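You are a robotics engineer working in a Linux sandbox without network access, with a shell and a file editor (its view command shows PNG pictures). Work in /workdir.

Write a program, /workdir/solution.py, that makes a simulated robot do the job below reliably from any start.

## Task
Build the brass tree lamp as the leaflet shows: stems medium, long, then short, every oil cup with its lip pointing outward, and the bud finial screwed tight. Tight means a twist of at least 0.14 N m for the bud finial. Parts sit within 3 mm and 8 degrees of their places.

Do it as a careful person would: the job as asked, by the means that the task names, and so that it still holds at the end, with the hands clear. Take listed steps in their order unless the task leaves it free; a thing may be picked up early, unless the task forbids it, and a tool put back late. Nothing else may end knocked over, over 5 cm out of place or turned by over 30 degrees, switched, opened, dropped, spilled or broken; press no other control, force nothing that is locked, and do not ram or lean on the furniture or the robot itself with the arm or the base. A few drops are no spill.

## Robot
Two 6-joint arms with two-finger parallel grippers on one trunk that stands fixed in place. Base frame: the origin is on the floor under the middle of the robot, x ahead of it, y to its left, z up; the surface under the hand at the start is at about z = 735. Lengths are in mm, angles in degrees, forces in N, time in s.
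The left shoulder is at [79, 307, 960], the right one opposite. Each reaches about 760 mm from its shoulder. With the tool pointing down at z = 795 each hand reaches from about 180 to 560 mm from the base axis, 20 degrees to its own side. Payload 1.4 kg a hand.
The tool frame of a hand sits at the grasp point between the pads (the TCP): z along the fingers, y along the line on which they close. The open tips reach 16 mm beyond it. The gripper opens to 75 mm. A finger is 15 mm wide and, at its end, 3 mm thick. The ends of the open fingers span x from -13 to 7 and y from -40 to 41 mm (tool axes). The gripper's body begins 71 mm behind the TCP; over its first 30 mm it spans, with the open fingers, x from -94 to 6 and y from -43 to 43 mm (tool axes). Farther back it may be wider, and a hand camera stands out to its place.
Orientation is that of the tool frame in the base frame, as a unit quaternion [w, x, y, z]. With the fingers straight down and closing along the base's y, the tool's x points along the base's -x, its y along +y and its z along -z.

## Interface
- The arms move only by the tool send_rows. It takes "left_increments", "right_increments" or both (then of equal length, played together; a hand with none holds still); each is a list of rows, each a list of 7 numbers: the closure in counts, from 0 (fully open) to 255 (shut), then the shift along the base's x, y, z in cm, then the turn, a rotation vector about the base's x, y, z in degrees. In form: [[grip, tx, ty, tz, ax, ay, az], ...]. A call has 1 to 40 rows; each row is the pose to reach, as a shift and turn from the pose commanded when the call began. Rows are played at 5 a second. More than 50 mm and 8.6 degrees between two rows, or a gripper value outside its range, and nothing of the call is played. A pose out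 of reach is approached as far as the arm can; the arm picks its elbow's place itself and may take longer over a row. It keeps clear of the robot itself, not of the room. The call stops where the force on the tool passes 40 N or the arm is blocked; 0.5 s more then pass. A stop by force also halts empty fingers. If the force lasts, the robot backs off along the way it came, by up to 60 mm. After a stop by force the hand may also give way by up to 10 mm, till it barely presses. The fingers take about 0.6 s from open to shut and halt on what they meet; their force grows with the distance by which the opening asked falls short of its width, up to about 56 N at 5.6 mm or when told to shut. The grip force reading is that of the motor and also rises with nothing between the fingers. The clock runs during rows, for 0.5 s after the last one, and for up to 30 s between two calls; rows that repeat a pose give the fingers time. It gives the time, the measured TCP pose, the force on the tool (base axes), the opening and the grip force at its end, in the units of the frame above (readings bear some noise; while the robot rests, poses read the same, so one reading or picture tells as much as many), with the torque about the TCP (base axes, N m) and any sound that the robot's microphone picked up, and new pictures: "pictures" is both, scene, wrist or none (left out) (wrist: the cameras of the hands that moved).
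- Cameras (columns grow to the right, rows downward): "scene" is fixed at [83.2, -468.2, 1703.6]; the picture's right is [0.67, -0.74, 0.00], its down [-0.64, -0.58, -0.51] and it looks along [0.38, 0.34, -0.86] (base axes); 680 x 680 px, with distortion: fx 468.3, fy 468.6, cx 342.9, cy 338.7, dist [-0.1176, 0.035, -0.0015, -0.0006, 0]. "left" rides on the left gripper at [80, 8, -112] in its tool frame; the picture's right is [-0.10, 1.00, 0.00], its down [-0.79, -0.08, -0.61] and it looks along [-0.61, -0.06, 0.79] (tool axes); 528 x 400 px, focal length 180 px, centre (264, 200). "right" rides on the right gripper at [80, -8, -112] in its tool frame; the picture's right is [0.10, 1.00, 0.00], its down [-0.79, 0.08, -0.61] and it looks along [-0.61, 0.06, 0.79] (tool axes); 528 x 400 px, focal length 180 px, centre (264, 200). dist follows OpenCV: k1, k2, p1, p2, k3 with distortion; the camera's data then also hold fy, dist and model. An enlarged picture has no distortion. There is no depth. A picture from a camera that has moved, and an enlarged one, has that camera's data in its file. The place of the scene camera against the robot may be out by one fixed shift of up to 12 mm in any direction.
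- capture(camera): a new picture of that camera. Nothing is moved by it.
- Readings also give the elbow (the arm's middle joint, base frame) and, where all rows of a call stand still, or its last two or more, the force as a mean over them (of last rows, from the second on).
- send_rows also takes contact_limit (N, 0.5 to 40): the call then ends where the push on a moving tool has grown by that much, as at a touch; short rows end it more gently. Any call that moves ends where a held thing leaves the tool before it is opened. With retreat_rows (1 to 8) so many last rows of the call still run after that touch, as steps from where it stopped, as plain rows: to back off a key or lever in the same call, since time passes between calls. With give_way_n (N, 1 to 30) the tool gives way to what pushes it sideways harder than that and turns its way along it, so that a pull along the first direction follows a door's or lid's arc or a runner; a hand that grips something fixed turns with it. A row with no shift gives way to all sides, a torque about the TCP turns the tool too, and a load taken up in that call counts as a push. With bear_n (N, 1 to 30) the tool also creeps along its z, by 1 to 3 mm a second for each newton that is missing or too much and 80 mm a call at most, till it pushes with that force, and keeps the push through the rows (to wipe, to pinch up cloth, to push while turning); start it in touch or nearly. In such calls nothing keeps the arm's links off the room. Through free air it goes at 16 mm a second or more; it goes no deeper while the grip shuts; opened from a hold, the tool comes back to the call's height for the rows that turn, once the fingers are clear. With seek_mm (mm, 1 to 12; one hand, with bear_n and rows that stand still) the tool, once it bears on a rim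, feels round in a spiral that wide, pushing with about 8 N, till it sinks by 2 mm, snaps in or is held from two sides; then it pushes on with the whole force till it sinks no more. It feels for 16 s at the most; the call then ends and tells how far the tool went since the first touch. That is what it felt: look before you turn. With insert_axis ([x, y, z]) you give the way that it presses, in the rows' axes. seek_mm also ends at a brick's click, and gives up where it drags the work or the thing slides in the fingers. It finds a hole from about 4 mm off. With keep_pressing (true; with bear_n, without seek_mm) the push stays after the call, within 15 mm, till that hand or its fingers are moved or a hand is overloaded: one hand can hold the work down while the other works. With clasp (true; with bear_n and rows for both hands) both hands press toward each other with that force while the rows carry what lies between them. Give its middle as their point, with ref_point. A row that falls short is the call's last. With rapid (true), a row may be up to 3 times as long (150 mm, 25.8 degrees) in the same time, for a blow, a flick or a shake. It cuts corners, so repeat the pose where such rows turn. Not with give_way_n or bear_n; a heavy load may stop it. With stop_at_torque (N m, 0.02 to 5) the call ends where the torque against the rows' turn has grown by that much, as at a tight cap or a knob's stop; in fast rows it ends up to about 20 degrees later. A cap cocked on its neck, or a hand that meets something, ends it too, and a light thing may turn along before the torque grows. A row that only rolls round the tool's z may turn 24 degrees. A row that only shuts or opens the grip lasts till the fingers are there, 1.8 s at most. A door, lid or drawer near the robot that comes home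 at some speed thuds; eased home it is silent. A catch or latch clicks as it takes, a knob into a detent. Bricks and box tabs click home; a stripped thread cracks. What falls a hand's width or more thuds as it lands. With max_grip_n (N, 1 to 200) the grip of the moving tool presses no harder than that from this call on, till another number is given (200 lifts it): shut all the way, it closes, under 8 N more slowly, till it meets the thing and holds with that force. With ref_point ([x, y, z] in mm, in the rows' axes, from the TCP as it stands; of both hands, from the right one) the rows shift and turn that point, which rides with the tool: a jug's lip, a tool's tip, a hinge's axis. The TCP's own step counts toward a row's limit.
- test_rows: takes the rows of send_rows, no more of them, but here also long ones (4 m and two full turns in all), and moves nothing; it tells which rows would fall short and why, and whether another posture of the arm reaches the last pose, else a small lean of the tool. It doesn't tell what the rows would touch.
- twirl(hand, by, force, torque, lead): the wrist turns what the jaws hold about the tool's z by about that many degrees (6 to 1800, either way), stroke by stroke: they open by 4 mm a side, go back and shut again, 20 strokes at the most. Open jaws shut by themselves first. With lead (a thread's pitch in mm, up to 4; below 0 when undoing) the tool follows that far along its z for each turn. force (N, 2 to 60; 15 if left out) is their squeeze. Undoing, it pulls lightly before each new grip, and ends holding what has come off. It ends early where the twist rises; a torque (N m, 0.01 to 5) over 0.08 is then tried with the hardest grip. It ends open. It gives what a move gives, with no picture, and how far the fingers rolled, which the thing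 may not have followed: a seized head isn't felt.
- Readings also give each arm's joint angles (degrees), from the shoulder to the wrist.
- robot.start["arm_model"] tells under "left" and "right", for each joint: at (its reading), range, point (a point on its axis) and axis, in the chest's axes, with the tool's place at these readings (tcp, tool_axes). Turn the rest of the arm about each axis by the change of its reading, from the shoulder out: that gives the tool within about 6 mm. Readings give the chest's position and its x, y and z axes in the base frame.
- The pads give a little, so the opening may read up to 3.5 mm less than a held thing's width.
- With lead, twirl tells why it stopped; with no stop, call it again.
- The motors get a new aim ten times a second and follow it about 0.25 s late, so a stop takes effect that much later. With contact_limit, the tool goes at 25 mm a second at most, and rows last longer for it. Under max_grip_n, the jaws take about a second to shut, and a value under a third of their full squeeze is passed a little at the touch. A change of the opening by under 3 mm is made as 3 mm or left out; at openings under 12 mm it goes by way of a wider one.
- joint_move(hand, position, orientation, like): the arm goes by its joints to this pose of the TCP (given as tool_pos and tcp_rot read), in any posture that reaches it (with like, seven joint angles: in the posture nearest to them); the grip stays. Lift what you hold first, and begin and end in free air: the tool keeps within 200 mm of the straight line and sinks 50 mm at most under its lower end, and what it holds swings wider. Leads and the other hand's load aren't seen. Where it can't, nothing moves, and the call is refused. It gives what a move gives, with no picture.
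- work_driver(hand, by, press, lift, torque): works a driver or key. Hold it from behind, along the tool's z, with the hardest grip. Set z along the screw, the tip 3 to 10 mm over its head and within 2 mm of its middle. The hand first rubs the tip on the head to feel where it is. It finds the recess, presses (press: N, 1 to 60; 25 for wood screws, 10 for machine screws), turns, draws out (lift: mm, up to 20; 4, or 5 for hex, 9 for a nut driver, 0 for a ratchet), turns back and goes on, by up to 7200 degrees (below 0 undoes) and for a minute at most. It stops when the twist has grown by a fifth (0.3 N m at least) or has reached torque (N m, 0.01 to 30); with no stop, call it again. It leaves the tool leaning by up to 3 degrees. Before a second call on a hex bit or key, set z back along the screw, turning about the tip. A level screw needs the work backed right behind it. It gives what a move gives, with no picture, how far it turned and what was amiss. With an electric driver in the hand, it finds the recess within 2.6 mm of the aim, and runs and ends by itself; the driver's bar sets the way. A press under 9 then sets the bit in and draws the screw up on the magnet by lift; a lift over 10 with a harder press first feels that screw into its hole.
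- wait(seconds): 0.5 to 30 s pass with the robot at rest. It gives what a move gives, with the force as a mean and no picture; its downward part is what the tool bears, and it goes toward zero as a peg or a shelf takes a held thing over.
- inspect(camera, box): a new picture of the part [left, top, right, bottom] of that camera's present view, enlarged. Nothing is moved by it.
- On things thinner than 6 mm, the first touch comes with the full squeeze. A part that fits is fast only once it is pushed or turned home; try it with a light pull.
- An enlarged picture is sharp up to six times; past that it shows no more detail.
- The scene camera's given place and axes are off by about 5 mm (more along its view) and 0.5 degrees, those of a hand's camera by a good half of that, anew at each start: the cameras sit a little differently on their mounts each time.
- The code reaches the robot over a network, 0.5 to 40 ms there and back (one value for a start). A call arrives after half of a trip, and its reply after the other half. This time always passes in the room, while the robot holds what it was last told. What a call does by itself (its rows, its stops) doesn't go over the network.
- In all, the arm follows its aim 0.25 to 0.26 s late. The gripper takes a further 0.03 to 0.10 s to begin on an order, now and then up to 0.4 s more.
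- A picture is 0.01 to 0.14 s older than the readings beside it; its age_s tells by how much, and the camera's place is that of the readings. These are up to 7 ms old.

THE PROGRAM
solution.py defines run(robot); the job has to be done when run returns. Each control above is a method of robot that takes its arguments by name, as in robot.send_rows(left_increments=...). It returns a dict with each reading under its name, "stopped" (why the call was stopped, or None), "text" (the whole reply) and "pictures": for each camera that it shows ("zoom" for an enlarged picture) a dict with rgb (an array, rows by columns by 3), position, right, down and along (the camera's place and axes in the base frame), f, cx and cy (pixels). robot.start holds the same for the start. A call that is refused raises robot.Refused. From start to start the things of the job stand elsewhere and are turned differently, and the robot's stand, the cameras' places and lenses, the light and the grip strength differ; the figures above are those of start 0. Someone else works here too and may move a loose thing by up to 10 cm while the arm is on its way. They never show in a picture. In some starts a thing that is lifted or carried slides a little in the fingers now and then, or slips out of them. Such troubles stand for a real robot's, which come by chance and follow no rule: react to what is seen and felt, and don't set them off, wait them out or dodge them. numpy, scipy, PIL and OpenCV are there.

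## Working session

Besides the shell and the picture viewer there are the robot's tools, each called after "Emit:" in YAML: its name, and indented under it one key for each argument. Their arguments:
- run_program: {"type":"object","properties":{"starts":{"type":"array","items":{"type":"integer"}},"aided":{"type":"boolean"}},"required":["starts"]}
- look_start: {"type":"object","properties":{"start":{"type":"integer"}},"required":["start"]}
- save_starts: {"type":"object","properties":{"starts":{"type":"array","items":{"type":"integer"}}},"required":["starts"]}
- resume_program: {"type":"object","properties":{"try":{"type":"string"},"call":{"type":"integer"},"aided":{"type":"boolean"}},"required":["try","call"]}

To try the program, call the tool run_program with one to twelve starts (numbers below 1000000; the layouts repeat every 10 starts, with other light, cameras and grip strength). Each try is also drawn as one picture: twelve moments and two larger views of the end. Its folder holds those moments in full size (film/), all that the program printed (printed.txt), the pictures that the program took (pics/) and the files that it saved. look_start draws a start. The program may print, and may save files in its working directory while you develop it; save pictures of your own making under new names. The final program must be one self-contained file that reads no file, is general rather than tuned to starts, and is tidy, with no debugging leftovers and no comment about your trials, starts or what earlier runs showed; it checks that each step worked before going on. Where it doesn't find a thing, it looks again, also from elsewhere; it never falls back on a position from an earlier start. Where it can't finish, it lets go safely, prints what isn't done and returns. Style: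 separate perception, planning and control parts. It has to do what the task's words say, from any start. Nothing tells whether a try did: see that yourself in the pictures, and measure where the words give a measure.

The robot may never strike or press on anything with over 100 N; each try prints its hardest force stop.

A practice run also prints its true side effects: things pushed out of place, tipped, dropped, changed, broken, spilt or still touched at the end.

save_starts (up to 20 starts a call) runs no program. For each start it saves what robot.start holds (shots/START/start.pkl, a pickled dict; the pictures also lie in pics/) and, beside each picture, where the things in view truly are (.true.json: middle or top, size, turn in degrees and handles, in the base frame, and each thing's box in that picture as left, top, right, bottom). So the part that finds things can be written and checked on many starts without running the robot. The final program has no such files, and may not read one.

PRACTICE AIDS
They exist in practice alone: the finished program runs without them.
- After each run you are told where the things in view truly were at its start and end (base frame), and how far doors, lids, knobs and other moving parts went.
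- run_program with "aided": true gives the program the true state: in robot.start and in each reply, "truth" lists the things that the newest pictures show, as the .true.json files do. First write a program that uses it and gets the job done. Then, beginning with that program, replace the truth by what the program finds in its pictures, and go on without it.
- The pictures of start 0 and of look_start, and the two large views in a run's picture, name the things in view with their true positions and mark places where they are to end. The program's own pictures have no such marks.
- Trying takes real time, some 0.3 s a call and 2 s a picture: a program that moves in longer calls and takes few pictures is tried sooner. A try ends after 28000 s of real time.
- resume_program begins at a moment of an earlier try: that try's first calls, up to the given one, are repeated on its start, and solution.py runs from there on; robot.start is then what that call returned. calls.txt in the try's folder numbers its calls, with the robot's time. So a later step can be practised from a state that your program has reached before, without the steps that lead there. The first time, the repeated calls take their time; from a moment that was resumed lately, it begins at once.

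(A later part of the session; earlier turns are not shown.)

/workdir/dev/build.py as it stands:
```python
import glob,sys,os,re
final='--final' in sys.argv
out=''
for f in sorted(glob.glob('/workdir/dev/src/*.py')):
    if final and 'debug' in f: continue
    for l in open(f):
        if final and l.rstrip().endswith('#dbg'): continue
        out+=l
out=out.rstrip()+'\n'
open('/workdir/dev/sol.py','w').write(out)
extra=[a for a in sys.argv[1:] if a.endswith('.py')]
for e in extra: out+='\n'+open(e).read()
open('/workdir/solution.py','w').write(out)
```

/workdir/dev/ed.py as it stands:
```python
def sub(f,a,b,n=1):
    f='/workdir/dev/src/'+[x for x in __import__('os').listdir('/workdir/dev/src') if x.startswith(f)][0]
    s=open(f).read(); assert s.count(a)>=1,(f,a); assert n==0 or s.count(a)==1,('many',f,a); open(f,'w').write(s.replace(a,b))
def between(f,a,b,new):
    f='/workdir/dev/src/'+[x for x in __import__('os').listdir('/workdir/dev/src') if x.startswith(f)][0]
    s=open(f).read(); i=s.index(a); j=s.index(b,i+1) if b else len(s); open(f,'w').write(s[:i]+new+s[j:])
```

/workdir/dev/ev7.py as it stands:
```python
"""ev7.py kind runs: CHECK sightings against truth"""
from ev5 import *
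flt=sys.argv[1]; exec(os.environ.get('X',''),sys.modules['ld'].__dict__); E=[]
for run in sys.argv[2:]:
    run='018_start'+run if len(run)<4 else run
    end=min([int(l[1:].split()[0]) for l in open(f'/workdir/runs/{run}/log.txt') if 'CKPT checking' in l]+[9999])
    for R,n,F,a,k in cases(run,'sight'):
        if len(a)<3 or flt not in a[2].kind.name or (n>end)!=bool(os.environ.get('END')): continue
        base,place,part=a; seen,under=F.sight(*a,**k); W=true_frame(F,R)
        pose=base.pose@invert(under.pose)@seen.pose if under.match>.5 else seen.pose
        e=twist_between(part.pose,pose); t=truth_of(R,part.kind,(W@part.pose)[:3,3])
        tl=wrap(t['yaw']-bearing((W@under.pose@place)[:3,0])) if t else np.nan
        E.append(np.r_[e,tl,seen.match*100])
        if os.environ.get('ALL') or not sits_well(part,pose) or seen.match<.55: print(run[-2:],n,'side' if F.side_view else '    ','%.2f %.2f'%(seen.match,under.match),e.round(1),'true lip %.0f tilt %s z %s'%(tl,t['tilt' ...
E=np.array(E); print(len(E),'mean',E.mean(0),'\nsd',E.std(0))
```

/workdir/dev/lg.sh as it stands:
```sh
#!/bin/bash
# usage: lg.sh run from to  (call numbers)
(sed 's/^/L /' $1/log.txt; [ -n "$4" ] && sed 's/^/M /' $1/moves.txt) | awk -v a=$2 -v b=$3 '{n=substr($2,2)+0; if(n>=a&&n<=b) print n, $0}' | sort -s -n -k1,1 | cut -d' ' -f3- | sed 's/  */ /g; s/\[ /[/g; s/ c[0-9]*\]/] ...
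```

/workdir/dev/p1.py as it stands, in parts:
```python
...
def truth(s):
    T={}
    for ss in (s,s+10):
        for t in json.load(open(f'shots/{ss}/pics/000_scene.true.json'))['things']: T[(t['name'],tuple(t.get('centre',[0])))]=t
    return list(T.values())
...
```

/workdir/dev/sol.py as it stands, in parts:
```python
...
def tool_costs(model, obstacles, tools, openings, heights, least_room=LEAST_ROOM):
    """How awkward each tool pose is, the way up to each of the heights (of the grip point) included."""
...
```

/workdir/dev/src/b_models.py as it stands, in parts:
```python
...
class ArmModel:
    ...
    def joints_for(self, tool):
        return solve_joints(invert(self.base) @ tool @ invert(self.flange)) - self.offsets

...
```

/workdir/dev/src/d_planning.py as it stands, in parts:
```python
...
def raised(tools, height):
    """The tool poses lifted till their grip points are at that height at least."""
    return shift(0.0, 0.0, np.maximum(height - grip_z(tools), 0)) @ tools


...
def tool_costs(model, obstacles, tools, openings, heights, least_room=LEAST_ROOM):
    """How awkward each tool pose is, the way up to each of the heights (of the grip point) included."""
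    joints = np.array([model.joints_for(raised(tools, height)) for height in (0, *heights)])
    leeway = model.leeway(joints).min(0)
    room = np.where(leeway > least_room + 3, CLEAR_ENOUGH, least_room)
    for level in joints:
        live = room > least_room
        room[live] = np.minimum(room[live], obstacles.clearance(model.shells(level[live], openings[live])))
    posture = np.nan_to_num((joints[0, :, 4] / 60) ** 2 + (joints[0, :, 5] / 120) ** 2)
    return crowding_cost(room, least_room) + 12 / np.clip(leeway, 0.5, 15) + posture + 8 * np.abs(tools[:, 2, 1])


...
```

```bash
cd /workdir/dev; cat > e1.py <<'EOF'
from ed import *
sub('d_','''    """How awkward each tool pose is, the way up to each of the heights (of the grip point) included."""
    joints = np.array([model.joints_for(raised(tools, height)) for height in (0, *heights)])
''','''    """How awkward each tool pose is, the way up through the heights (of the grip point) included."""
    heights = (0, *heights, min(heights) - 22, min(heights) - 44, min(heights) - 66)
    joints = np.array([model.joints_for(raised(tools, height)) for height in heights])
''')
EOF
python3 e1.py; python3 build.py; sed -n 1,75p src/d_planning.py; sed -n '/^def hand_shells/,/^class ArmModel/p' src/b_models.py; cd ..; (python3 dev/mock.py 5 2 move slip > /tmp/m2.txt 2>&1 & python3 dev/mock.py 7 1 move slip > /tmp/m7.txt 2>&1; wait); for f in /tmp/m2.txt /tmp/m7.txt; do grep  "Setback\|COLL\|mock time\|built\|Not done" $f | cut -c1-160 | tail -20; done
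```

```text
# ======================================================================================
# Planning: the work place, grasps, moves, views and paths
# ======================================================================================

CLEAR_ENOUGH = 14.0
LEAST_ROOM = -1.0
HOVER_Z = 850.0
STOP_COST = 7.0
CHANCE = np.random.default_rng(0)
GRIP_POINT = np.array([-3.0, 0.0, 7.5])
AROUND = np.arange(0.0, 360.0, 10.0)
LEANS = np.array([8, 16, 24, 32, 39, 45, 51, 54, 57, 60, 66, 74, 82.0])
PITCHES = np.concatenate([np.r_[-90, -LEANS[::-1], 0, LEANS] + half for half in (0, 180)])


class Obstacles:
    """What an arm has to stay clear of: convex solids, and clusters of points on smaller things."""

    def __init__(self, solids, clusters):
        self.solids, self.clusters = solids, clusters
        self.centres = (clusters.max(1) + clusters.min(1)) / 2
        self.radii = norm(clusters - self.centres[:, None]).max(1)

    def clearance(self, shells, enough=CLEAR_ENOUGH):
        """The least distance, up to enough, for each of many postures given as (poses, Shell) pairs."""
        least = np.full(len(shells[0][0]), enough)
        for poses, shell in shells:
            live = np.flatnonzero(least > -5)
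            middles, radius = apply(poses[live], shell.middle[None])[:, 0], shell.radius + enough
            for solid in self.solids:
                rows = live[solid.distance(middles) < radius]
                least[rows] = np.minimum(least[rows], solid.distance(apply(poses[rows], shell.points)).min(1))
            rows, columns = np.nonzero((cdist(middles, self.centres) < radius + self.radii) & (least[live, None] > -5))
            rows = live[rows]
            local = ((self.centres[columns] - poses[rows, :3, 3])[:, None] @ poses[rows, :3, :3])[:, 0]
            for solid in shell.solids:
                near = solid.distance(local) - self.radii[columns] < least[rows]
                frames = poses[rows[near]]
                points = (self.clusters[columns[near]] - frames[:, None, :3, 3]) @ frames[:, :3, :3]
                np.minimum.at(least, rows[near], solid.distance(points).min(1))
        return least

    def blocking(self, eyes, target):
        """How many clusters lie on the line of sight from each eye to the target."""
        rays, offsets = eyes - target, self.centres - target
        along = rays / norm(rays)[:, None] @ offsets.T
        across = np.sqrt(np.maximum(norm(offsets) ** 2 - along ** 2, 0))
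        return ((along > 35) & (along < norm(rays)[:, None]) & (across < self.radii + 8)).sum(1)


class Scene:
    """What is known of the work place."""

    def __init__(self):
        self.work_board = self.parts_board = self.foot = None
        self.loose, self.fitted = [], []
        self.strays, self.failed_grasps = [], []

    @property
    def boards(self):
        return [board for board in (self.work_board, self.parts_board) if board is not None]

    @property
    def lamp(self):
        return [self.foot] + self.fitted if self.foot else []

    @property
    def pegs(self):
        return apply(self.work_board.pose, np.c_[PEGS, np.zeros(len(PEGS))])

    @property
    def zone(self):
        """Where loose parts can be."""
        return Convex(apply(self.work_board.pose, box((-260, 235), (-380, 765), (-60, 100))))

def hand_shells(tool, opening):
    return [(tool, HAND), (tool, CAMERA)] + [(tool @ finger, FINGER) for finger in finger_poses(opening)]


def link_poses(joints):
    """Poses of forearm, wrist and tool in the shoulder's frame."""
    q = np.moveaxis(np.asarray(joints, float), -1, 0)
    elbow = turn("z", q[0]) @ shift(20, 0, 0) @ turn("y", q[1]) @ shift(0, 0, UPPER_ARM)
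    forearm = elbow @ turn("y", q[2] - FOREARM_BEND) @ shift(0, 0, FOREARM)
    wrist = forearm @ turn("y", q[3] + FOREARM_BEND) @ shift(0, 0, WRIST_LINK)
    return forearm, wrist, wrist @ turn("x", q[4]) @ turn("z", q[5]) @ shift(WRIST_TO_TCP)


def solve_joints(tool):
    """Elbow-up joints for tool poses in the shoulder's frame; NaN where out of reach."""
    wrist = tool[..., :3, 3] - tool[..., :3, :3] @ WRIST_TO_TCP
    yaw = bearing(wrist)
    axes = turn("z", -yaw) @ tool
    pitch = np.arctan2(axes[..., 0, 2], axes[..., 2, 2]) % (2 * np.pi)
    out = norm(wrist[..., :2]) - 20 - WRIST_LINK * np.sin(pitch)
    high = wrist[..., 2] - WRIST_LINK * np.cos(pitch)
    cosine = (out ** 2 + high ** 2 - UPPER_ARM ** 2 - FOREARM ** 2) / (2 * UPPER_ARM * FOREARM)
    bend = np.arccos(np.where(np.abs(cosine) <= 1, cosine, np.nan))
    lean = np.arctan2(out, high) - np.arctan2(FOREARM * np.sin(bend), UPPER_ARM + FOREARM * cosine)
    elbow = bend + np.radians(FOREARM_BEND)
    rest = [lean, elbow, pitch - lean - elbow, -np.arcsin(axes[..., 1, 2].clip(-1, 1)),
            np.arctan2(axes[..., 1, 0], axes[..., 1, 1])]
    return np.stack([yaw, *np.degrees(rest)], -1)


class ArmModel:
   MOCK COLLISION -5.6 right [256.5   19.68 796.14] z [ 0.29  0.44 -0.85] [('solid1', 1)]
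   MOCK COLLISION -5.7 right [256.43  19.55 813.12] z [ 0.29  0.44 -0.85] [('solid1', 1)]
   MOCK COLLISION -1.7 right [256.36  19.42 830.07] z [ 0.28  0.44 -0.85] [('solid1', 1)]
   MOCK COLLISION -4.6 right [248.52  32.21 794.71] z [ 0.03  0.02 -1.  ] [('solid1', 1)]
   MOCK COLLISION -4.7 right [248.51  32.2  794.71] z [ 0.03  0.02 -1.  ] [('solid1', 1)]
   MOCK COLLISION -4.7 right [248.5   32.19 794.71] z [ 0.03  0.02 -1.  ] [('solid1', 1)]
   MOCK COLLISION -8.5 right [248.51  32.2  790.99] z [ 0.03  0.02 -1.  ] [('solid1', 1)]
   MOCK COLLISION -9.9 right [248.52  32.2  783.55] z [ 0.03  0.02 -1.  ] [('solid1', 1)]
   MOCK COLLISION -9.9 right [248.52  32.19 776.11] z [ 0.03  0.02 -1.  ] [('solid1', 1)]
   MOCK COLLISION -11.8 right [248.54  32.2  768.66] z [ 0.03  0.02 -1.  ] [('solid1', 1)]
   MOCK COLLISION -11.8 right [248.54  32.2  761.21] z [ 0.03  0.02 -1.  ] [('solid1', 1)]
   MOCK COLLISION -11.8 right [248.55  32.19 757.49] z [ 0.03  0.02 -1.  ] [('solid1', 1)]
   MOCK COLLISION -11.8 right [248.55  32.19 757.49] z [ 0.03  0.02 -1.  ] [('solid1', 1)]
   MOCK COLLISION -11.8 right [248.55  32.19 757.49] z [ 0.03  0.02 -1.  ] [('solid1', 1)]
   MOCK COLLISION -11.8 right [248.55  32.19 757.49] z [ 0.03  0.02 -1.  ] [('solid1', 1)]
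   MOCK COLLISION -11.8 right [248.54  32.2  765.89] z [ 0.03  0.02 -1.  ] [('solid1', 1)]
   MOCK COLLISION -9.9 right [248.52  32.2  782.7 ] z [ 0.03  0.02 -1.  ] [('solid1', 1)]
   MOCK COLLISION 0.0 right [248.49  32.2  799.49] z [ 0.03  0.02 -1.  ] [('solid1', 1)]
The lamp is built and the finial is tight.
mock time 1022.7000000000737 cpu 83.557269596
   MOCK COLLISION -1.5 left [355.1  267.88 778.26] z [-0.45 -0.12 -0.88] [('oil cup', 2)]
The lamp is built and the finial is tight.
mock time 1026.9000000000742 cpu 81.745301007
```

```bash
cd /workdir
python3 dev/build.py; df -h /workdir | tail -1
```

```text
/dev/vda        252G  4.4G   77G   6% /
```

Emit:
run_program:
  starts: [42,45,47,49,43,48]
  aided: true

```text
start 42: the program ran to its end; ended at 1148 s after 832 calls; force stops 0; side effects: none; picture: runs/019_start42/film.png
truly, at the start (base frame, mm): medium lamp stem middle [627.0, -308.0, 757.0], turned -52.0 degrees; four-armed crown middle [520.0, 90.0, 759.0], turned -90.0 degrees; brass oil cup middle [356.0, 339.0, 747.0], turned 55.0 degrees; brass oil cup middle [445.0, 304.0, 760.0], turned 176.0 degrees; brass oil cup middle [561.0, 310.0, 760.0], turned 110.0 degrees; brass oil cup middle [390.0, 46.0, 760.0], turned -81.0 degrees; long lamp stem middle [493.0, -492.0, 777.0], turned -43.0 degrees; three-armed crown middle [369.0, -536.0, 759.0], turned 159.0 degrees; brass oil cup middle [414.0, 219.0, 760.0], turned -80.0 degrees; brass oil cup middle [486.0, 225.0, 760.0], turned -110.0 degrees; brass oil cup middle [563.0, 222.0, 760.0], turned -30.0 degrees; short lamp stem middle [641.0, -552.0, 751.0], turned -99.0 degrees; bud finial middle [668.0, -220.0, 748.0], turned -67.0 degrees; lamp foot middle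 [478.0, -310.0, 863.0], turned -90.0 degrees; lamp work board middle [488.0, -380.0, 747.0], turned -90.0 degrees; lamp parts board middle [488.0, 180.0, 741.0], turned -90.0 degrees
truly, at the end (base frame, mm): medium lamp stem middle [477.0, -311.0, 809.0], turned 30.0 degrees; four-armed crown middle [477.0, -311.0, 843.0], turned 178.0 degrees; brass oil cup middle [443.0, -362.0, 932.0], turned -123.0 degrees; brass oil cup middle [538.0, -313.0, 932.0], turned -3.0 degrees; brass oil cup middle [448.0, -255.0, 932.0], turned 116.0 degrees; brass oil cup middle [536.0, -373.0, 848.0], turned -48.0 degrees; long lamp stem middle [477.0, -311.0, 885.0], turned -14.0 degrees; three-armed crown middle [469.0, -322.0, 927.0], turned 148.0 degrees; brass oil cup middle [419.0, -248.0, 848.0], turned 132.0 degrees; brass oil cup middle [414.0, -369.0, 848.0], turned -138.0 degrees; brass oil cup middle [539.0, -252.0, 848.0], turned 43.0 degrees; short lamp stem middle [477.0, -311.0, 953.0], turned -104.0 degrees; bud finial middle [478.0, -311.0, 993.0], turned -138.0 degrees; green school t-shirt middle [423.0, 511.0, 769.0], its own corners (two of the hem, then the upper outer ends) [[436.0, 478.0, 745.0], [440.0, 504.0, 740.0], [508.0, 569.0, 740.0], [321.0, 484.0, 740.0]], the middle of its top edge [405.0, 555.0, 741.0], 22% lying open; washing basket middle [420.0, 505.0, 780.0], turned 0.0 degrees; lamp foot middle [478.0, -311.0, 863.0], turned -90.0 degrees
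Setback in setting a cup on the three-armed crown: the oil cup is not where it was
The lamp is built and the finial is tight.

start 45: the program ran to its end; ended at 244 s after 217 calls; force stops 0; side effects: none; picture: runs/019_start45/film.png
truly, at the start (base frame, mm): medium lamp stem middle [624.0, -253.0, 757.0], turned 11.0 degrees; four-armed crown middle [520.0, 190.0, 759.0], turned -90.0 degrees; brass oil cup middle [416.0, 410.0, 760.0], turned 60.0 degrees; brass oil cup middle [487.0, 416.0, 760.0], turned 100.0 degrees; brass oil cup middle [561.0, 410.0, 760.0], turned 110.0 degrees; brass oil cup middle [385.0, 154.0, 760.0], turned 43.0 degrees; long lamp stem middle [343.0, -342.0, 750.0], turned -89.0 degrees; three-armed crown middle [482.0, -438.0, 759.0], turned 121.0 degrees; brass oil cup middle [352.0, 319.0, 747.0], turned -95.0 degrees; brass oil cup middle [459.0, 307.0, 760.0], turned 160.0 degrees; brass oil cup middle [563.0, 322.0, 760.0], turned -30.0 degrees; short lamp stem middle [640.0, -457.0, 751.0], turned -78.0 degrees; bud finial middle [586.0, -154.0, 760.0], turned 170.0 degrees; lamp foot middle [478.0, -210.0, 863.0], turned -90.0 degrees; lamp work board middle [488.0, -280.0, 747.0], turned -90.0 degrees; green school t-shirt middle [423.0, 611.0, 769.0], its own corners (two of the hem, then the upper outer ends) [[436.0, 578.0, 745.0], [440.0, 604.0, 740.0], [508.0, 669.0, 740.0], [321.0, 584.0, 740.0]], the middle of its top edge [405.0, 655.0, 741.0], 22% lying open
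truly, at the end (base frame, mm): medium lamp stem middle [624.0, -253.0, 757.0], turned 11.0 degrees; four-armed crown middle [520.0, 190.0, 759.0], turned -90.0 degrees; brass oil cup middle [416.0, 410.0, 760.0], turned 60.0 degrees; brass oil cup middle [487.0, 416.0, 760.0], turned 100.0 degrees; brass oil cup middle [561.0, 410.0, 760.0], turned 110.0 degrees; brass oil cup middle [385.0, 154.0, 760.0], turned 43.0 degrees; long lamp stem middle [343.0, -342.0, 750.0], turned -89.0 degrees; three-armed crown middle [482.0, -438.0, 759.0], turned 121.0 degrees; brass oil cup middle [352.0, 319.0, 747.0], turned -95.0 degrees; brass oil cup middle [459.0, 307.0, 760.0], turned 160.0 degrees; brass oil cup middle [563.0, 322.0, 760.0], turned -30.0 degrees; short lamp stem middle [640.0, -457.0, 751.0], turned -78.0 degrees; bud finial middle [586.0, -154.0, 760.0], turned 170.0 degrees; lamp parts board middle [488.0, 280.0, 741.0], turned -90.0 degrees; green school t-shirt middle [423.0, 611.0, 769.0], its own corners (two of the hem, then the upper outer ends) [[436.0, 578.0, 745.0], [440.0, 604.0, 740.0], [508.0, 669.0, 740.0], [321.0, 584.0, 740.0]], the middle of its top edge [405.0, 655.0, 741.0], 22% lying open; washing basket middle [420.0, 605.0, 780.0], turned 0.0 degrees
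Setback in fitting the medium stem: the medium stem is not where it was
Setback in fitting the medium stem: the medium stem is not where it was
Setback in fitting the medium stem: the medium stem is not where it was
Setback in fitting the medium stem: the medium stem is not where it was
Setback in fitting the medium stem: the medium stem is not where it was
Setback in fitting the medium stem: the medium stem is not where it was
Setback in fitting the medium stem: the medium stem is not where it was
Setback in fitting the medium stem: the medium stem is not where it was
Setback in fitting the medium stem: the medium stem is not where it was
Setback in fitting the medium stem: the medium stem is not where it was
Setback in fitting the medium stem: the medium stem is not where it was
Not done: fitting the medium stem; fitting the four-armed crown; setting a cup on the four-armed crown; fitting the long stem; fitting the three-armed crown; setting a cup on the three-armed crown; fitting the short stem; fitting the bud finial; tightening the finial

start 47: the program ran to its end; ended at 1417 s after 1050 calls; force stops 0; side effects: none; picture: runs/019_start47/film.png
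truly, at the start (base frame, mm): medium lamp stem middle [642.0, -250.0, 753.0], turned -125.0 degrees; four-armed crown middle [520.0, 140.0, 759.0], turned -90.0 degrees; brass oil cup middle [416.0, 360.0, 760.0], turned 60.0 degrees; brass oil cup middle [487.0, 366.0, 760.0], turned 100.0 degrees; brass oil cup middle [561.0, 360.0, 760.0], turned 110.0 degrees; brass oil cup middle [398.0, 84.0, 760.0], turned -155.0 degrees; long lamp stem middle [573.0, -425.0, 777.0], turned -90.0 degrees; three-armed crown middle [442.0, -451.0, 759.0], turned -23.0 degrees; brass oil cup middle [349.0, 273.0, 747.0], turned -128.0 degrees; brass oil cup middle [486.0, 275.0, 760.0], turned -110.0 degrees; brass oil cup middle [563.0, 259.0, 760.0], turned -180.0 degrees; short lamp stem middle [342.0, -344.0, 751.0], turned 97.0 degrees; bud finial middle [616.0, -358.0, 752.0], turned 2.0 degrees; green school t-shirt middle [423.0, 561.0, 769.0], its own corners (two of the hem, then the upper outer ends) [[436.0, 528.0, 745.0], [440.0, 554.0, 740.0], [508.0, 619.0, 740.0], [321.0, 534.0, 740.0]], the middle of its top edge [405.0, 605.0, 741.0], 22% lying open; washing basket middle [420.0, 555.0, 780.0], turned 0.0 degrees; lamp foot middle [478.0, -260.0, 863.0], turned -90.0 degrees
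truly, at the end (base frame, mm): medium lamp stem middle [477.0, -261.0, 809.0], turned -118.0 degrees; four-armed crown middle [477.0, -261.0, 843.0], turned 179.0 degrees; brass oil cup middle [418.0, -200.0, 848.0], turned 134.0 degrees; brass oil cup middle [537.0, -321.0, 848.0], turned -49.0 degrees; brass oil cup middle [445.0, -312.0, 932.0], turned -122.0 degrees; brass oil cup middle [538.0, -201.0, 848.0], turned 43.0 degrees; long lamp stem middle [477.0, -261.0, 885.0], turned -64.0 degrees; three-armed crown middle [471.0, -248.0, 927.0], turned 28.0 degrees; brass oil cup middle [448.0, -206.0, 932.0], turned 117.0 degrees; brass oil cup middle [415.0, -320.0, 848.0], turned -135.0 degrees; brass oil cup middle [539.0, -263.0, 932.0], turned -2.0 degrees; short lamp stem middle [477.0, -260.0, 953.0], turned 9.0 degrees; bud finial middle [478.0, -261.0, 993.0], turned -109.0 degrees; green school t-shirt middle [423.0, 561.0, 769.0], its own corners (two of the hem, then the upper outer ends) [[436.0, 528.0, 745.0], [440.0, 554.0, 740.0], [508.0, 619.0, 740.0], [321.0, 534.0, 740.0]], the middle of its top edge [405.0, 605.0, 741.0], 22% lying open; washing basket middle [420.0, 555.0, 780.0], turned 0.0 degrees; lamp foot middle [478.0, -261.0, 863.0], turned -90.0 degrees
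Setback in fitting the medium stem: the medium stem needs another grasp
Setback in setting a cup on the four-armed crown: the oil cup slipped out of the fingers
Setback in setting a cup on the four-armed crown: the oil cup and its place are not to be seen
Setback in setting a cup on the four-armed crown: the oil cup slipped out of the fingers
Setback in setting a cup on the four-armed crown: the oil cup slipped out of the fingers
Setback in setting a cup on the three-armed crown: the oil cup did not stay in its place
Setback in setting a cup on the three-armed crown: the oil cup and its place are not to be seen
Setback in fitting the bud finial: the bud finial needs another grasp
Setback in fitting the bud finial: the bud finial slipped out of the fingers
The lamp is built and the finial is tight.

start 49: the program ran to its end; ended at 1264 s after 910 calls; force stops 0; side effects: none; picture: runs/019_start49/film.png
truly, at the start (base frame, mm): medium lamp stem middle [592.0, -255.0, 769.0], turned 125.0 degrees; four-armed crown middle [520.0, 140.0, 759.0], turned -90.0 degrees; brass oil cup middle [416.0, 360.0, 760.0], turned 60.0 degrees; brass oil cup middle [487.0, 366.0, 760.0], turned 100.0 degrees; brass oil cup middle [561.0, 360.0, 760.0], turned 110.0 degrees; brass oil cup middle [391.0, 161.0, 760.0], turned -54.0 degrees; long lamp stem middle [563.0, -398.0, 777.0], turned -7.0 degrees; three-armed crown middle [413.0, -466.0, 759.0], turned 105.0 degrees; brass oil cup middle [351.0, 256.0, 747.0], turned -110.0 degrees; brass oil cup middle [486.0, 275.0, 760.0], turned -110.0 degrees; brass oil cup middle [563.0, 272.0, 760.0], turned -30.0 degrees; short lamp stem middle [594.0, -514.0, 761.0], turned -29.0 degrees; bud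 finial middle [655.0, -313.0, 748.0], turned 156.0 degrees; lamp foot middle [478.0, -260.0, 863.0], turned -90.0 degrees; green school t-shirt middle [423.0, 561.0, 769.0], its own corners (two of the hem, then the upper outer ends) [[436.0, 528.0, 745.0], [440.0, 554.0, 740.0], [508.0, 619.0, 740.0], [321.0, 534.0, 740.0]], the middle of its top edge [405.0, 605.0, 741.0], 22% lying open; washing basket middle [420.0, 555.0, 780.0], turned 0.0 degrees
truly, at the end (base frame, mm): medium lamp stem middle [478.0, -261.0, 809.0], turned -172.0 degrees; four-armed crown middle [478.0, -261.0, 843.0], turned 180.0 degrees; brass oil cup middle [539.0, -263.0, 932.0], turned -2.0 degrees; brass oil cup middle [416.0, -322.0, 848.0], turned -136.0 degrees; brass oil cup middle [445.0, -313.0, 932.0], turned -121.0 degrees; brass oil cup middle [539.0, -321.0, 848.0], turned -36.0 degrees; long lamp stem middle [478.0, -261.0, 885.0], turned 5.0 degrees; three-armed crown middle [470.0, -272.0, 927.0], turned 148.0 degrees; brass oil cup middle [448.0, -205.0, 932.0], turned 116.0 degrees; brass oil cup middle [417.0, -201.0, 848.0], turned 135.0 degrees; brass oil cup middle [539.0, -201.0, 848.0], turned 44.0 degrees; short lamp stem middle [478.0, -260.0, 953.0], turned 59.0 degrees; bud finial middle [478.0, -261.0, 993.0], turned 16.0 degrees; green school t-shirt middle [423.0, 561.0, 769.0], its own corners (two of the hem, then the upper outer ends) [[436.0, 528.0, 745.0], [440.0, 554.0, 740.0], [508.0, 619.0, 740.0], [321.0, 534.0, 740.0]], the middle of its top edge [405.0, 605.0, 741.0], 22% lying open; washing basket middle [420.0, 555.0, 780.0], turned 0.0 degrees; lamp foot middle [478.0, -261.0, 863.0], turned -90.0 degrees
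Setback in fitting the four-armed crown: the bud finial needs another grasp
Setback in setting a cup on the four-armed crown: the oil cup is not where it was
Setback in setting a cup on the four-armed crown: the oil cup is not under the hand
Setback in fitting the bud finial: the bud finial did not stay in its place
The lamp is built and the finial is tight.

start 43: the program ran to its end; ended at 991 s after 719 calls; force stops 0; side effects: none; picture: runs/019_start43/film.png
truly, at the start (base frame, mm): medium lamp stem middle [622.0, -316.0, 757.0], turned 39.0 degrees; four-armed crown middle [520.0, 90.0, 759.0], turned -90.0 degrees; brass oil cup middle [370.0, 315.0, 760.0], turned -172.0 degrees; brass oil cup middle [455.0, 308.0, 760.0], turned 136.0 degrees; brass oil cup middle [561.0, 310.0, 760.0], turned 110.0 degrees; brass oil cup middle [389.0, 61.0, 760.0], turned 163.0 degrees; long lamp stem middle [592.0, -483.0, 777.0], turned 171.0 degrees; three-armed crown middle [461.0, -531.0, 759.0], turned -69.0 degrees; brass oil cup middle [349.0, 203.0, 747.0], turned -76.0 degrees; brass oil cup middle [469.0, 209.0, 760.0], turned 148.0 degrees; brass oil cup middle [563.0, 222.0, 760.0], turned -30.0 degrees; short lamp stem middle [573.0, -540.0, 761.0], turned -90.0 degrees; bud finial middle [573.0, -220.0, 773.0], turned -90.0 degrees; green school t-shirt middle [423.0, 511.0, 769.0], its own corners (two of the hem, then the upper outer ends) [[436.0, 478.0, 745.0], [440.0, 504.0, 740.0], [508.0, 569.0, 740.0], [321.0, 484.0, 740.0]], the middle of its top edge [405.0, 555.0, 741.0], 22% lying open; washing basket middle [420.0, 505.0, 780.0], turned 0.0 degrees; lamp foot middle [478.0, -310.0, 863.0], turned -90.0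 degrees
truly, at the end (base frame, mm): medium lamp stem middle [479.0, -309.0, 809.0], turned 113.0 degrees; four-armed crown middle [479.0, -309.0, 843.0], turned 179.0 degrees; brass oil cup middle [448.0, -362.0, 932.0], turned -121.0 degrees; brass oil cup middle [420.0, -247.0, 848.0], turned 133.0 degrees; brass oil cup middle [448.0, -255.0, 932.0], turned 120.0 degrees; brass oil cup middle [538.0, -370.0, 848.0], turned -47.0 degrees; long lamp stem middle [479.0, -309.0, 885.0], turned -160.0 degrees; three-armed crown middle [493.0, -309.0, 927.0], turned -91.0 degrees; brass oil cup middle [542.0, -311.0, 932.0], turned -2.0 degrees; brass oil cup middle [540.0, -249.0, 848.0], turned 45.0 degrees; brass oil cup middle [417.0, -369.0, 848.0], turned -136.0 degrees; short lamp stem middle [479.0, -309.0, 953.0], turned -4.0 degrees; bud finial middle [480.0, -309.0, 995.0], turned 69.0 degrees; green school t-shirt middle [423.0, 511.0, 769.0], its own corners (two of the hem, then the upper outer ends) [[436.0, 478.0, 745.0], [440.0, 504.0, 740.0], [508.0, 569.0, 740.0], [321.0, 484.0, 740.0]], the middle of its top edge [405.0, 555.0, 741.0], 22% lying open; washing basket middle [420.0, 505.0, 780.0], turned 0.0 degrees; lamp foot middle [480.0, -309.0, 863.0], turned -90.0 degrees
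Setback in fitting the bud finial: the bud finial is not where it was
Setback in tightening the finial: the finial is not to be seen on the rod
Setback in tightening the finial: a pose is out of reach
Setback in tightening the finial: a pose is out of reach
Setback in tightening the finial: a pose is out of reach
Setback in tightening the finial: a pose is out of reach
Setback in tightening the finial: a pose is out of reach
Setback in tightening the finial: a pose is out of reach
Setback in tightening the finial: a pose is out of reach
Setback in tightening the finial: a pose is out of reach
Setback in tightening the finial: a pose is out of reach
Setback in tightening the finial: a pose is out of reach
Setback in taking the hands away: a pose is out of reach
Setback in taking the hands away: a pose is out of reach
Not done: tightening the finial

start 48: the program ran to its end; ended at 1179 s after 868 calls; force stops 0; side effects: none; picture: runs/019_start48/film.png
truly, at the start (base frame, mm): medium lamp stem middle [646.0, -233.0, 753.0], turned 91.0 degrees; four-armed crown middle [516.0, 241.0, 759.0], turned -87.0 degrees; brass oil cup middle [401.0, 456.0, 760.0], turned 63.0 degrees; brass oil cup middle [472.0, 465.0, 760.0], turned 103.0 degrees; brass oil cup middle [546.0, 463.0, 760.0], turned 113.0 degrees; brass oil cup middle [380.0, 192.0, 760.0], turned 157.0 degrees; long lamp stem middle [482.0, -424.0, 777.0], turned 86.0 degrees; three-armed crown middle [451.0, -323.0, 759.0], turned -180.0 degrees; brass oil cup middle [380.0, 330.0, 760.0], turned 51.0 degrees; brass oil cup middle [475.0, 374.0, 760.0], turned -107.0 degrees; brass oil cup middle [552.0, 375.0, 760.0], turned -27.0 degrees; short lamp stem middle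 [573.0, -390.0, 761.0], turned -90.0 degrees; bud finial middle [654.0, -175.0, 748.0], turned -111.0 degrees; washing basket middle [420.0, 655.0, 780.0], turned 0.0 degrees; green school t-shirt middle [423.0, 661.0, 769.0], its own corners (two of the hem, then the upper outer ends) [[436.0, 628.0, 745.0], [440.0, 654.0, 740.0], [508.0, 719.0, 740.0], [321.0, 634.0, 740.0]], the middle of its top edge [405.0, 705.0, 741.0], 22% lying open; lamp foot middle [478.0, -160.0, 863.0], turned -90.0 degrees
truly, at the end (base frame, mm): medium lamp stem middle [477.0, -161.0, 809.0], turned 35.0 degrees; four-armed crown middle [478.0, -161.0, 843.0], turned -92.0 degrees; brass oil cup middle [419.0, -98.0, 848.0], turned 133.0 degrees; brass oil cup middle [449.0, -106.0, 932.0], turned 117.0 degrees; brass oil cup middle [443.0, -214.0, 932.0], turned -122.0 degrees; brass oil cup middle [540.0, -102.0, 848.0], turned 44.0 degrees; long lamp stem middle [477.0, -161.0, 885.0], turned 110.0 degrees; three-armed crown middle [469.0, -173.0, 927.0], turned 148.0 degrees; brass oil cup middle [415.0, -221.0, 848.0], turned -137.0 degrees; brass oil cup middle [539.0, -163.0, 932.0], turned -2.0 degrees; brass oil cup middle [537.0, -224.0, 848.0], turned -49.0 degrees; short lamp stem middle [477.0, -161.0, 953.0], turned -73.0 degrees; bud finial middle [478.0, -161.0, 993.0], turned 50.0 degrees; lamp parts board middle [480.0, 329.0, 741.0], turned -87.0 degrees; leaflet middle [668.0, 320.0, 882.0], turned -90.0 degrees; lamp work board middle [488.0, -230.0, 747.0], turned -90.0 degrees
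Setback in fitting the medium stem: the medium stem slipped out of the fingers
The lamp is built and the finial is tight.
```

```bash
cd /workdir; dev/lg.sh runs/019_start45 40 110 | grep -v "fit learn" | cut -c1-190 | head -50; ls runs/019_start45/dbg | sed -n 20,70p | tr '\n' ' '; cat dev/mm.py
```

```text
[46 58s] found oil cup [366.9 145.07 759.57] tilt 0 yaw 44 match 0.90
[46 58s] found oil cup [446.26 301.88 759.5] tilt 0 yaw 162 match 0.93
[46 58s] found medium stem [329.6 315.88 756.85] tilt 0 yaw 5 match 0.66
[46 58s] found oil cup [392.22 401.55 759.29] tilt 0 yaw 62 match 0.91
[46 58s] found oil cup [466.97 408.12 759.16] tilt 0 yaw 98 match 0.88
[46 58s] found four-armed crown [504.66 188.44 758.37] tilt 0 yaw 46 match 0.93
[46 58s] found oil cup [539.79 324.16 759.15] tilt 0 yaw -29 match 0.94
[46 58s] found oil cup [543.22 404.12 759.27] tilt 0 yaw 111 match 0.91
[61 87s] found three-armed crown [495.21 -431.22 758.75] tilt 0 yaw 92 match 0.94
[61 87s] found long stem [342.2 -346.07 749.25] tilt 89 yaw 10 match 0.86
[61 87s] found oil cup [623.01 -243.9 751.89] tilt 42 yaw -173 match 0.73
[61 87s] found bud finial [579.09 -152.71 759.95] tilt 91 yaw -34 match 0.87
[61 87s] found short stem [640.98 -452.93 750.97] tilt 86 yaw 25 match 0.83
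[61 87s] ==== CKPT fitting the medium stem
[61 87s] MOVE medium stem(330,316 t0) l c19 a=16 wp=16 az=5 -> (388,-120 t0)
[64 101s] look medium stem 0.41 [-0.03 -0.01 0. -7.35 1.72 0.01]
[64 101s] SETBACK the medium stem is not where it was 
[64 101s] ==== CKPT fitting the medium stem
[70 108s] found medium stem [325.81 316.42 757.19] tilt 0 yaw 1 match 0.57
[76 112s] MOVE medium stem(326,316 t0) l c19 a=24 wp=24 az=-19 -> (388,-120 t0)
[79 115s] look medium stem 0.32 [-0.04 0.02 -0. 1.7 -0.11 0.75]
[79 115s] SETBACK the medium stem is not where it was 
[79 115s] ==== CKPT fitting the medium stem
[85 121s] found medium stem [326.45 315.14 756.98] tilt 0 yaw -3 match 0.50
[91 125s] MOVE medium stem(326,315 t0) l c19 a=24 wp=24 az=27 -> (388,-120 t0)
[94 128s] look medium stem 0.24 [-0.04 -0.06 -0. -3.09 3.26 0.1]
[94 128s] SETBACK the medium stem is not where it was 
[94 128s] ==== CKPT fitting the medium stem
[100 132s] found medium stem [326.63 316.77 757.19] tilt 0 yaw 2 match 0.57
[106 137s] MOVE medium stem(327,317 t0) l c20 a=-16 wp=16 az=2 -> (388,-120 t0)
[109 139s] look medium stem 0.39 [0. 0.06 -0. -1.03 2.72 0.53]
[109 139s] SETBACK the medium stem is not where it was 
[109 139s] ==== CKPT fitting the medium stem
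020_42_learn_posture.jpg 021_45_learn_posture.jpg 022_46_find.jpg 023_46_find.jpg 024_46_find.jpg 025_48_learn_posture.jpg 026_51_learn_posture.jpg 027_54_learn_posture.jpg 028_57_learn_posture.jpg 029_60_learn_posture.jpg 030_61_find.jpg 031_61_find.jpg 032_61_find.jpg 033_61_find.jpg 034_61_find.jpg 035_63_learn_posture.jpg 036_64_sees.jpg 037_64_sees.jpg 038_64_sees.jpg 039_64_sees.jpg 040_64_sees.jpg 041_64_sees.jpg 042_66_learn_posture.jpg 043_69_learn_posture.jpg 044_70_find.jpg 045_70_find.jpg 046_72_learn_posture.jpg 047_75_learn_posture.jpg 048_76_find.jpg 049_76_find.jpg 050_78_learn_posture.jpg 051_79_sees.jpg 052_79_sees.jpg 053_79_sees.jpg 054_79_sees.jpg 055_79_sees.jpg 056_79_sees.jpg 057_81_learn_posture.jpg 058_84_learn_posture.jpg 059_85_find.jpg 060_85_find.jpg 061_87_learn_posture.jpg 062_90_learn_posture.jpg 063_91_find.jpg 064_91_find.jpg 065_93_learn_posture.jpg 066_94_sees.jpg 067_94_sees.jpg 068_94_sees.jpg 069_94_sees.jpg 070_94_sees.jpg """mm.py ncol run:call[:tag] ... montage of dbg pictures"""
import sys,glob,cv2,numpy as np
nc=int(sys.argv[1]); ims=[]; pre='018'
for a in sys.argv[2:]:
    p=a.split(':'); run=p[0] if '_' in p[0] else None
    if run: pre=run.split('_')[0]
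    else: run=sorted(glob.glob(f'/workdir/runs/*_start{p[0]}'))[-1].split('/')[-1]
    F=sorted(glob.glob(f'/workdir/runs/{run}/dbg/*_{p[1]}_{p[2] if len(p)>2 else ""}*.jpg'))
    for f in F[:1] if len(p)<4 else F[-int(p[3]):]: ims.append(cv2.resize(cv2.imread(f),(528,400)))
ims+=[ims[0]*0]*(-len(ims)%nc)
cv2.imwrite('/workdir/view/a.png',np.vstack([np.hstack(ims[i:i+nc]) for i in range(0,len(ims),nc)]))
```

```bash
cd /workdir; cat > dev/mf.py <<'EOF'
"""mf.py ncol run idx... montage of dbg pictures by index"""
import sys,glob,cv2,numpy as np
nc=int(sys.argv[1]); run=sorted(glob.glob(f'/workdir/runs/*_start{sys.argv[2]}'))[-1] if '_' not in sys.argv[2] else '/workdir/runs/'+sys.argv[2]
ims=[cv2.resize(cv2.imread(glob.glob(f'{run}/dbg/{int(i):03d}_*')[0]),(528,400)) for i in sys.argv[3:]]
ims+=[ims[0]*0]*(-len(ims)%nc)
cv2.imwrite('/workdir/view/a.png',np.vstack([np.hstack(ims[i:i+nc]) for i in range(0,len(ims),nc)]))
EOF
python3 dev/mf.py 3 45 22 23 24 30 32 33 36 44 45; dev/lg.sh runs/019_start45 0 46 | cut -c1-150
```

```text
[0 0s] ==== CKPT finding the parts
[2 3s] fit find_mount [0.89] [0.15 0.11 0.08 0.08 0.18 -1.98]
[4 5s] fit find_mount [0.82] [0.3 -0.01 -0.32 0.05 -0.26 -0.38]
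[6 8s] fit measure_board [0.91] [-0.27 0.72 0.02 0.37 0.15 1.]
[20 27s] fit find_foot [0.93]
[21 27s] fit find_foot [0.94]
[24 32s] fit measure_board [0.88 0.] [-0.28 0.2 0. 0. 0.01 -1.8]
[46 58s] found oil cup [366.9 145.07 759.57] tilt 0 yaw 44 match 0.90
[46 58s] found oil cup [446.26 301.88 759.5] tilt 0 yaw 162 match 0.93
[46 58s] found medium stem [329.6 315.88 756.85] tilt 0 yaw 5 match 0.66
[46 58s] found oil cup [392.22 401.55 759.29] tilt 0 yaw 62 match 0.91
[46 58s] found oil cup [466.97 408.12 759.16] tilt 0 yaw 98 match 0.88
[46 58s] found four-armed crown [504.66 188.44 758.37] tilt 0 yaw 46 match 0.93
[46 58s] found oil cup [539.79 324.16 759.15] tilt 0 yaw -29 match 0.94
[46 58s] found oil cup [543.22 404.12 759.27] tilt 0 yaw 111 match 0.91
```

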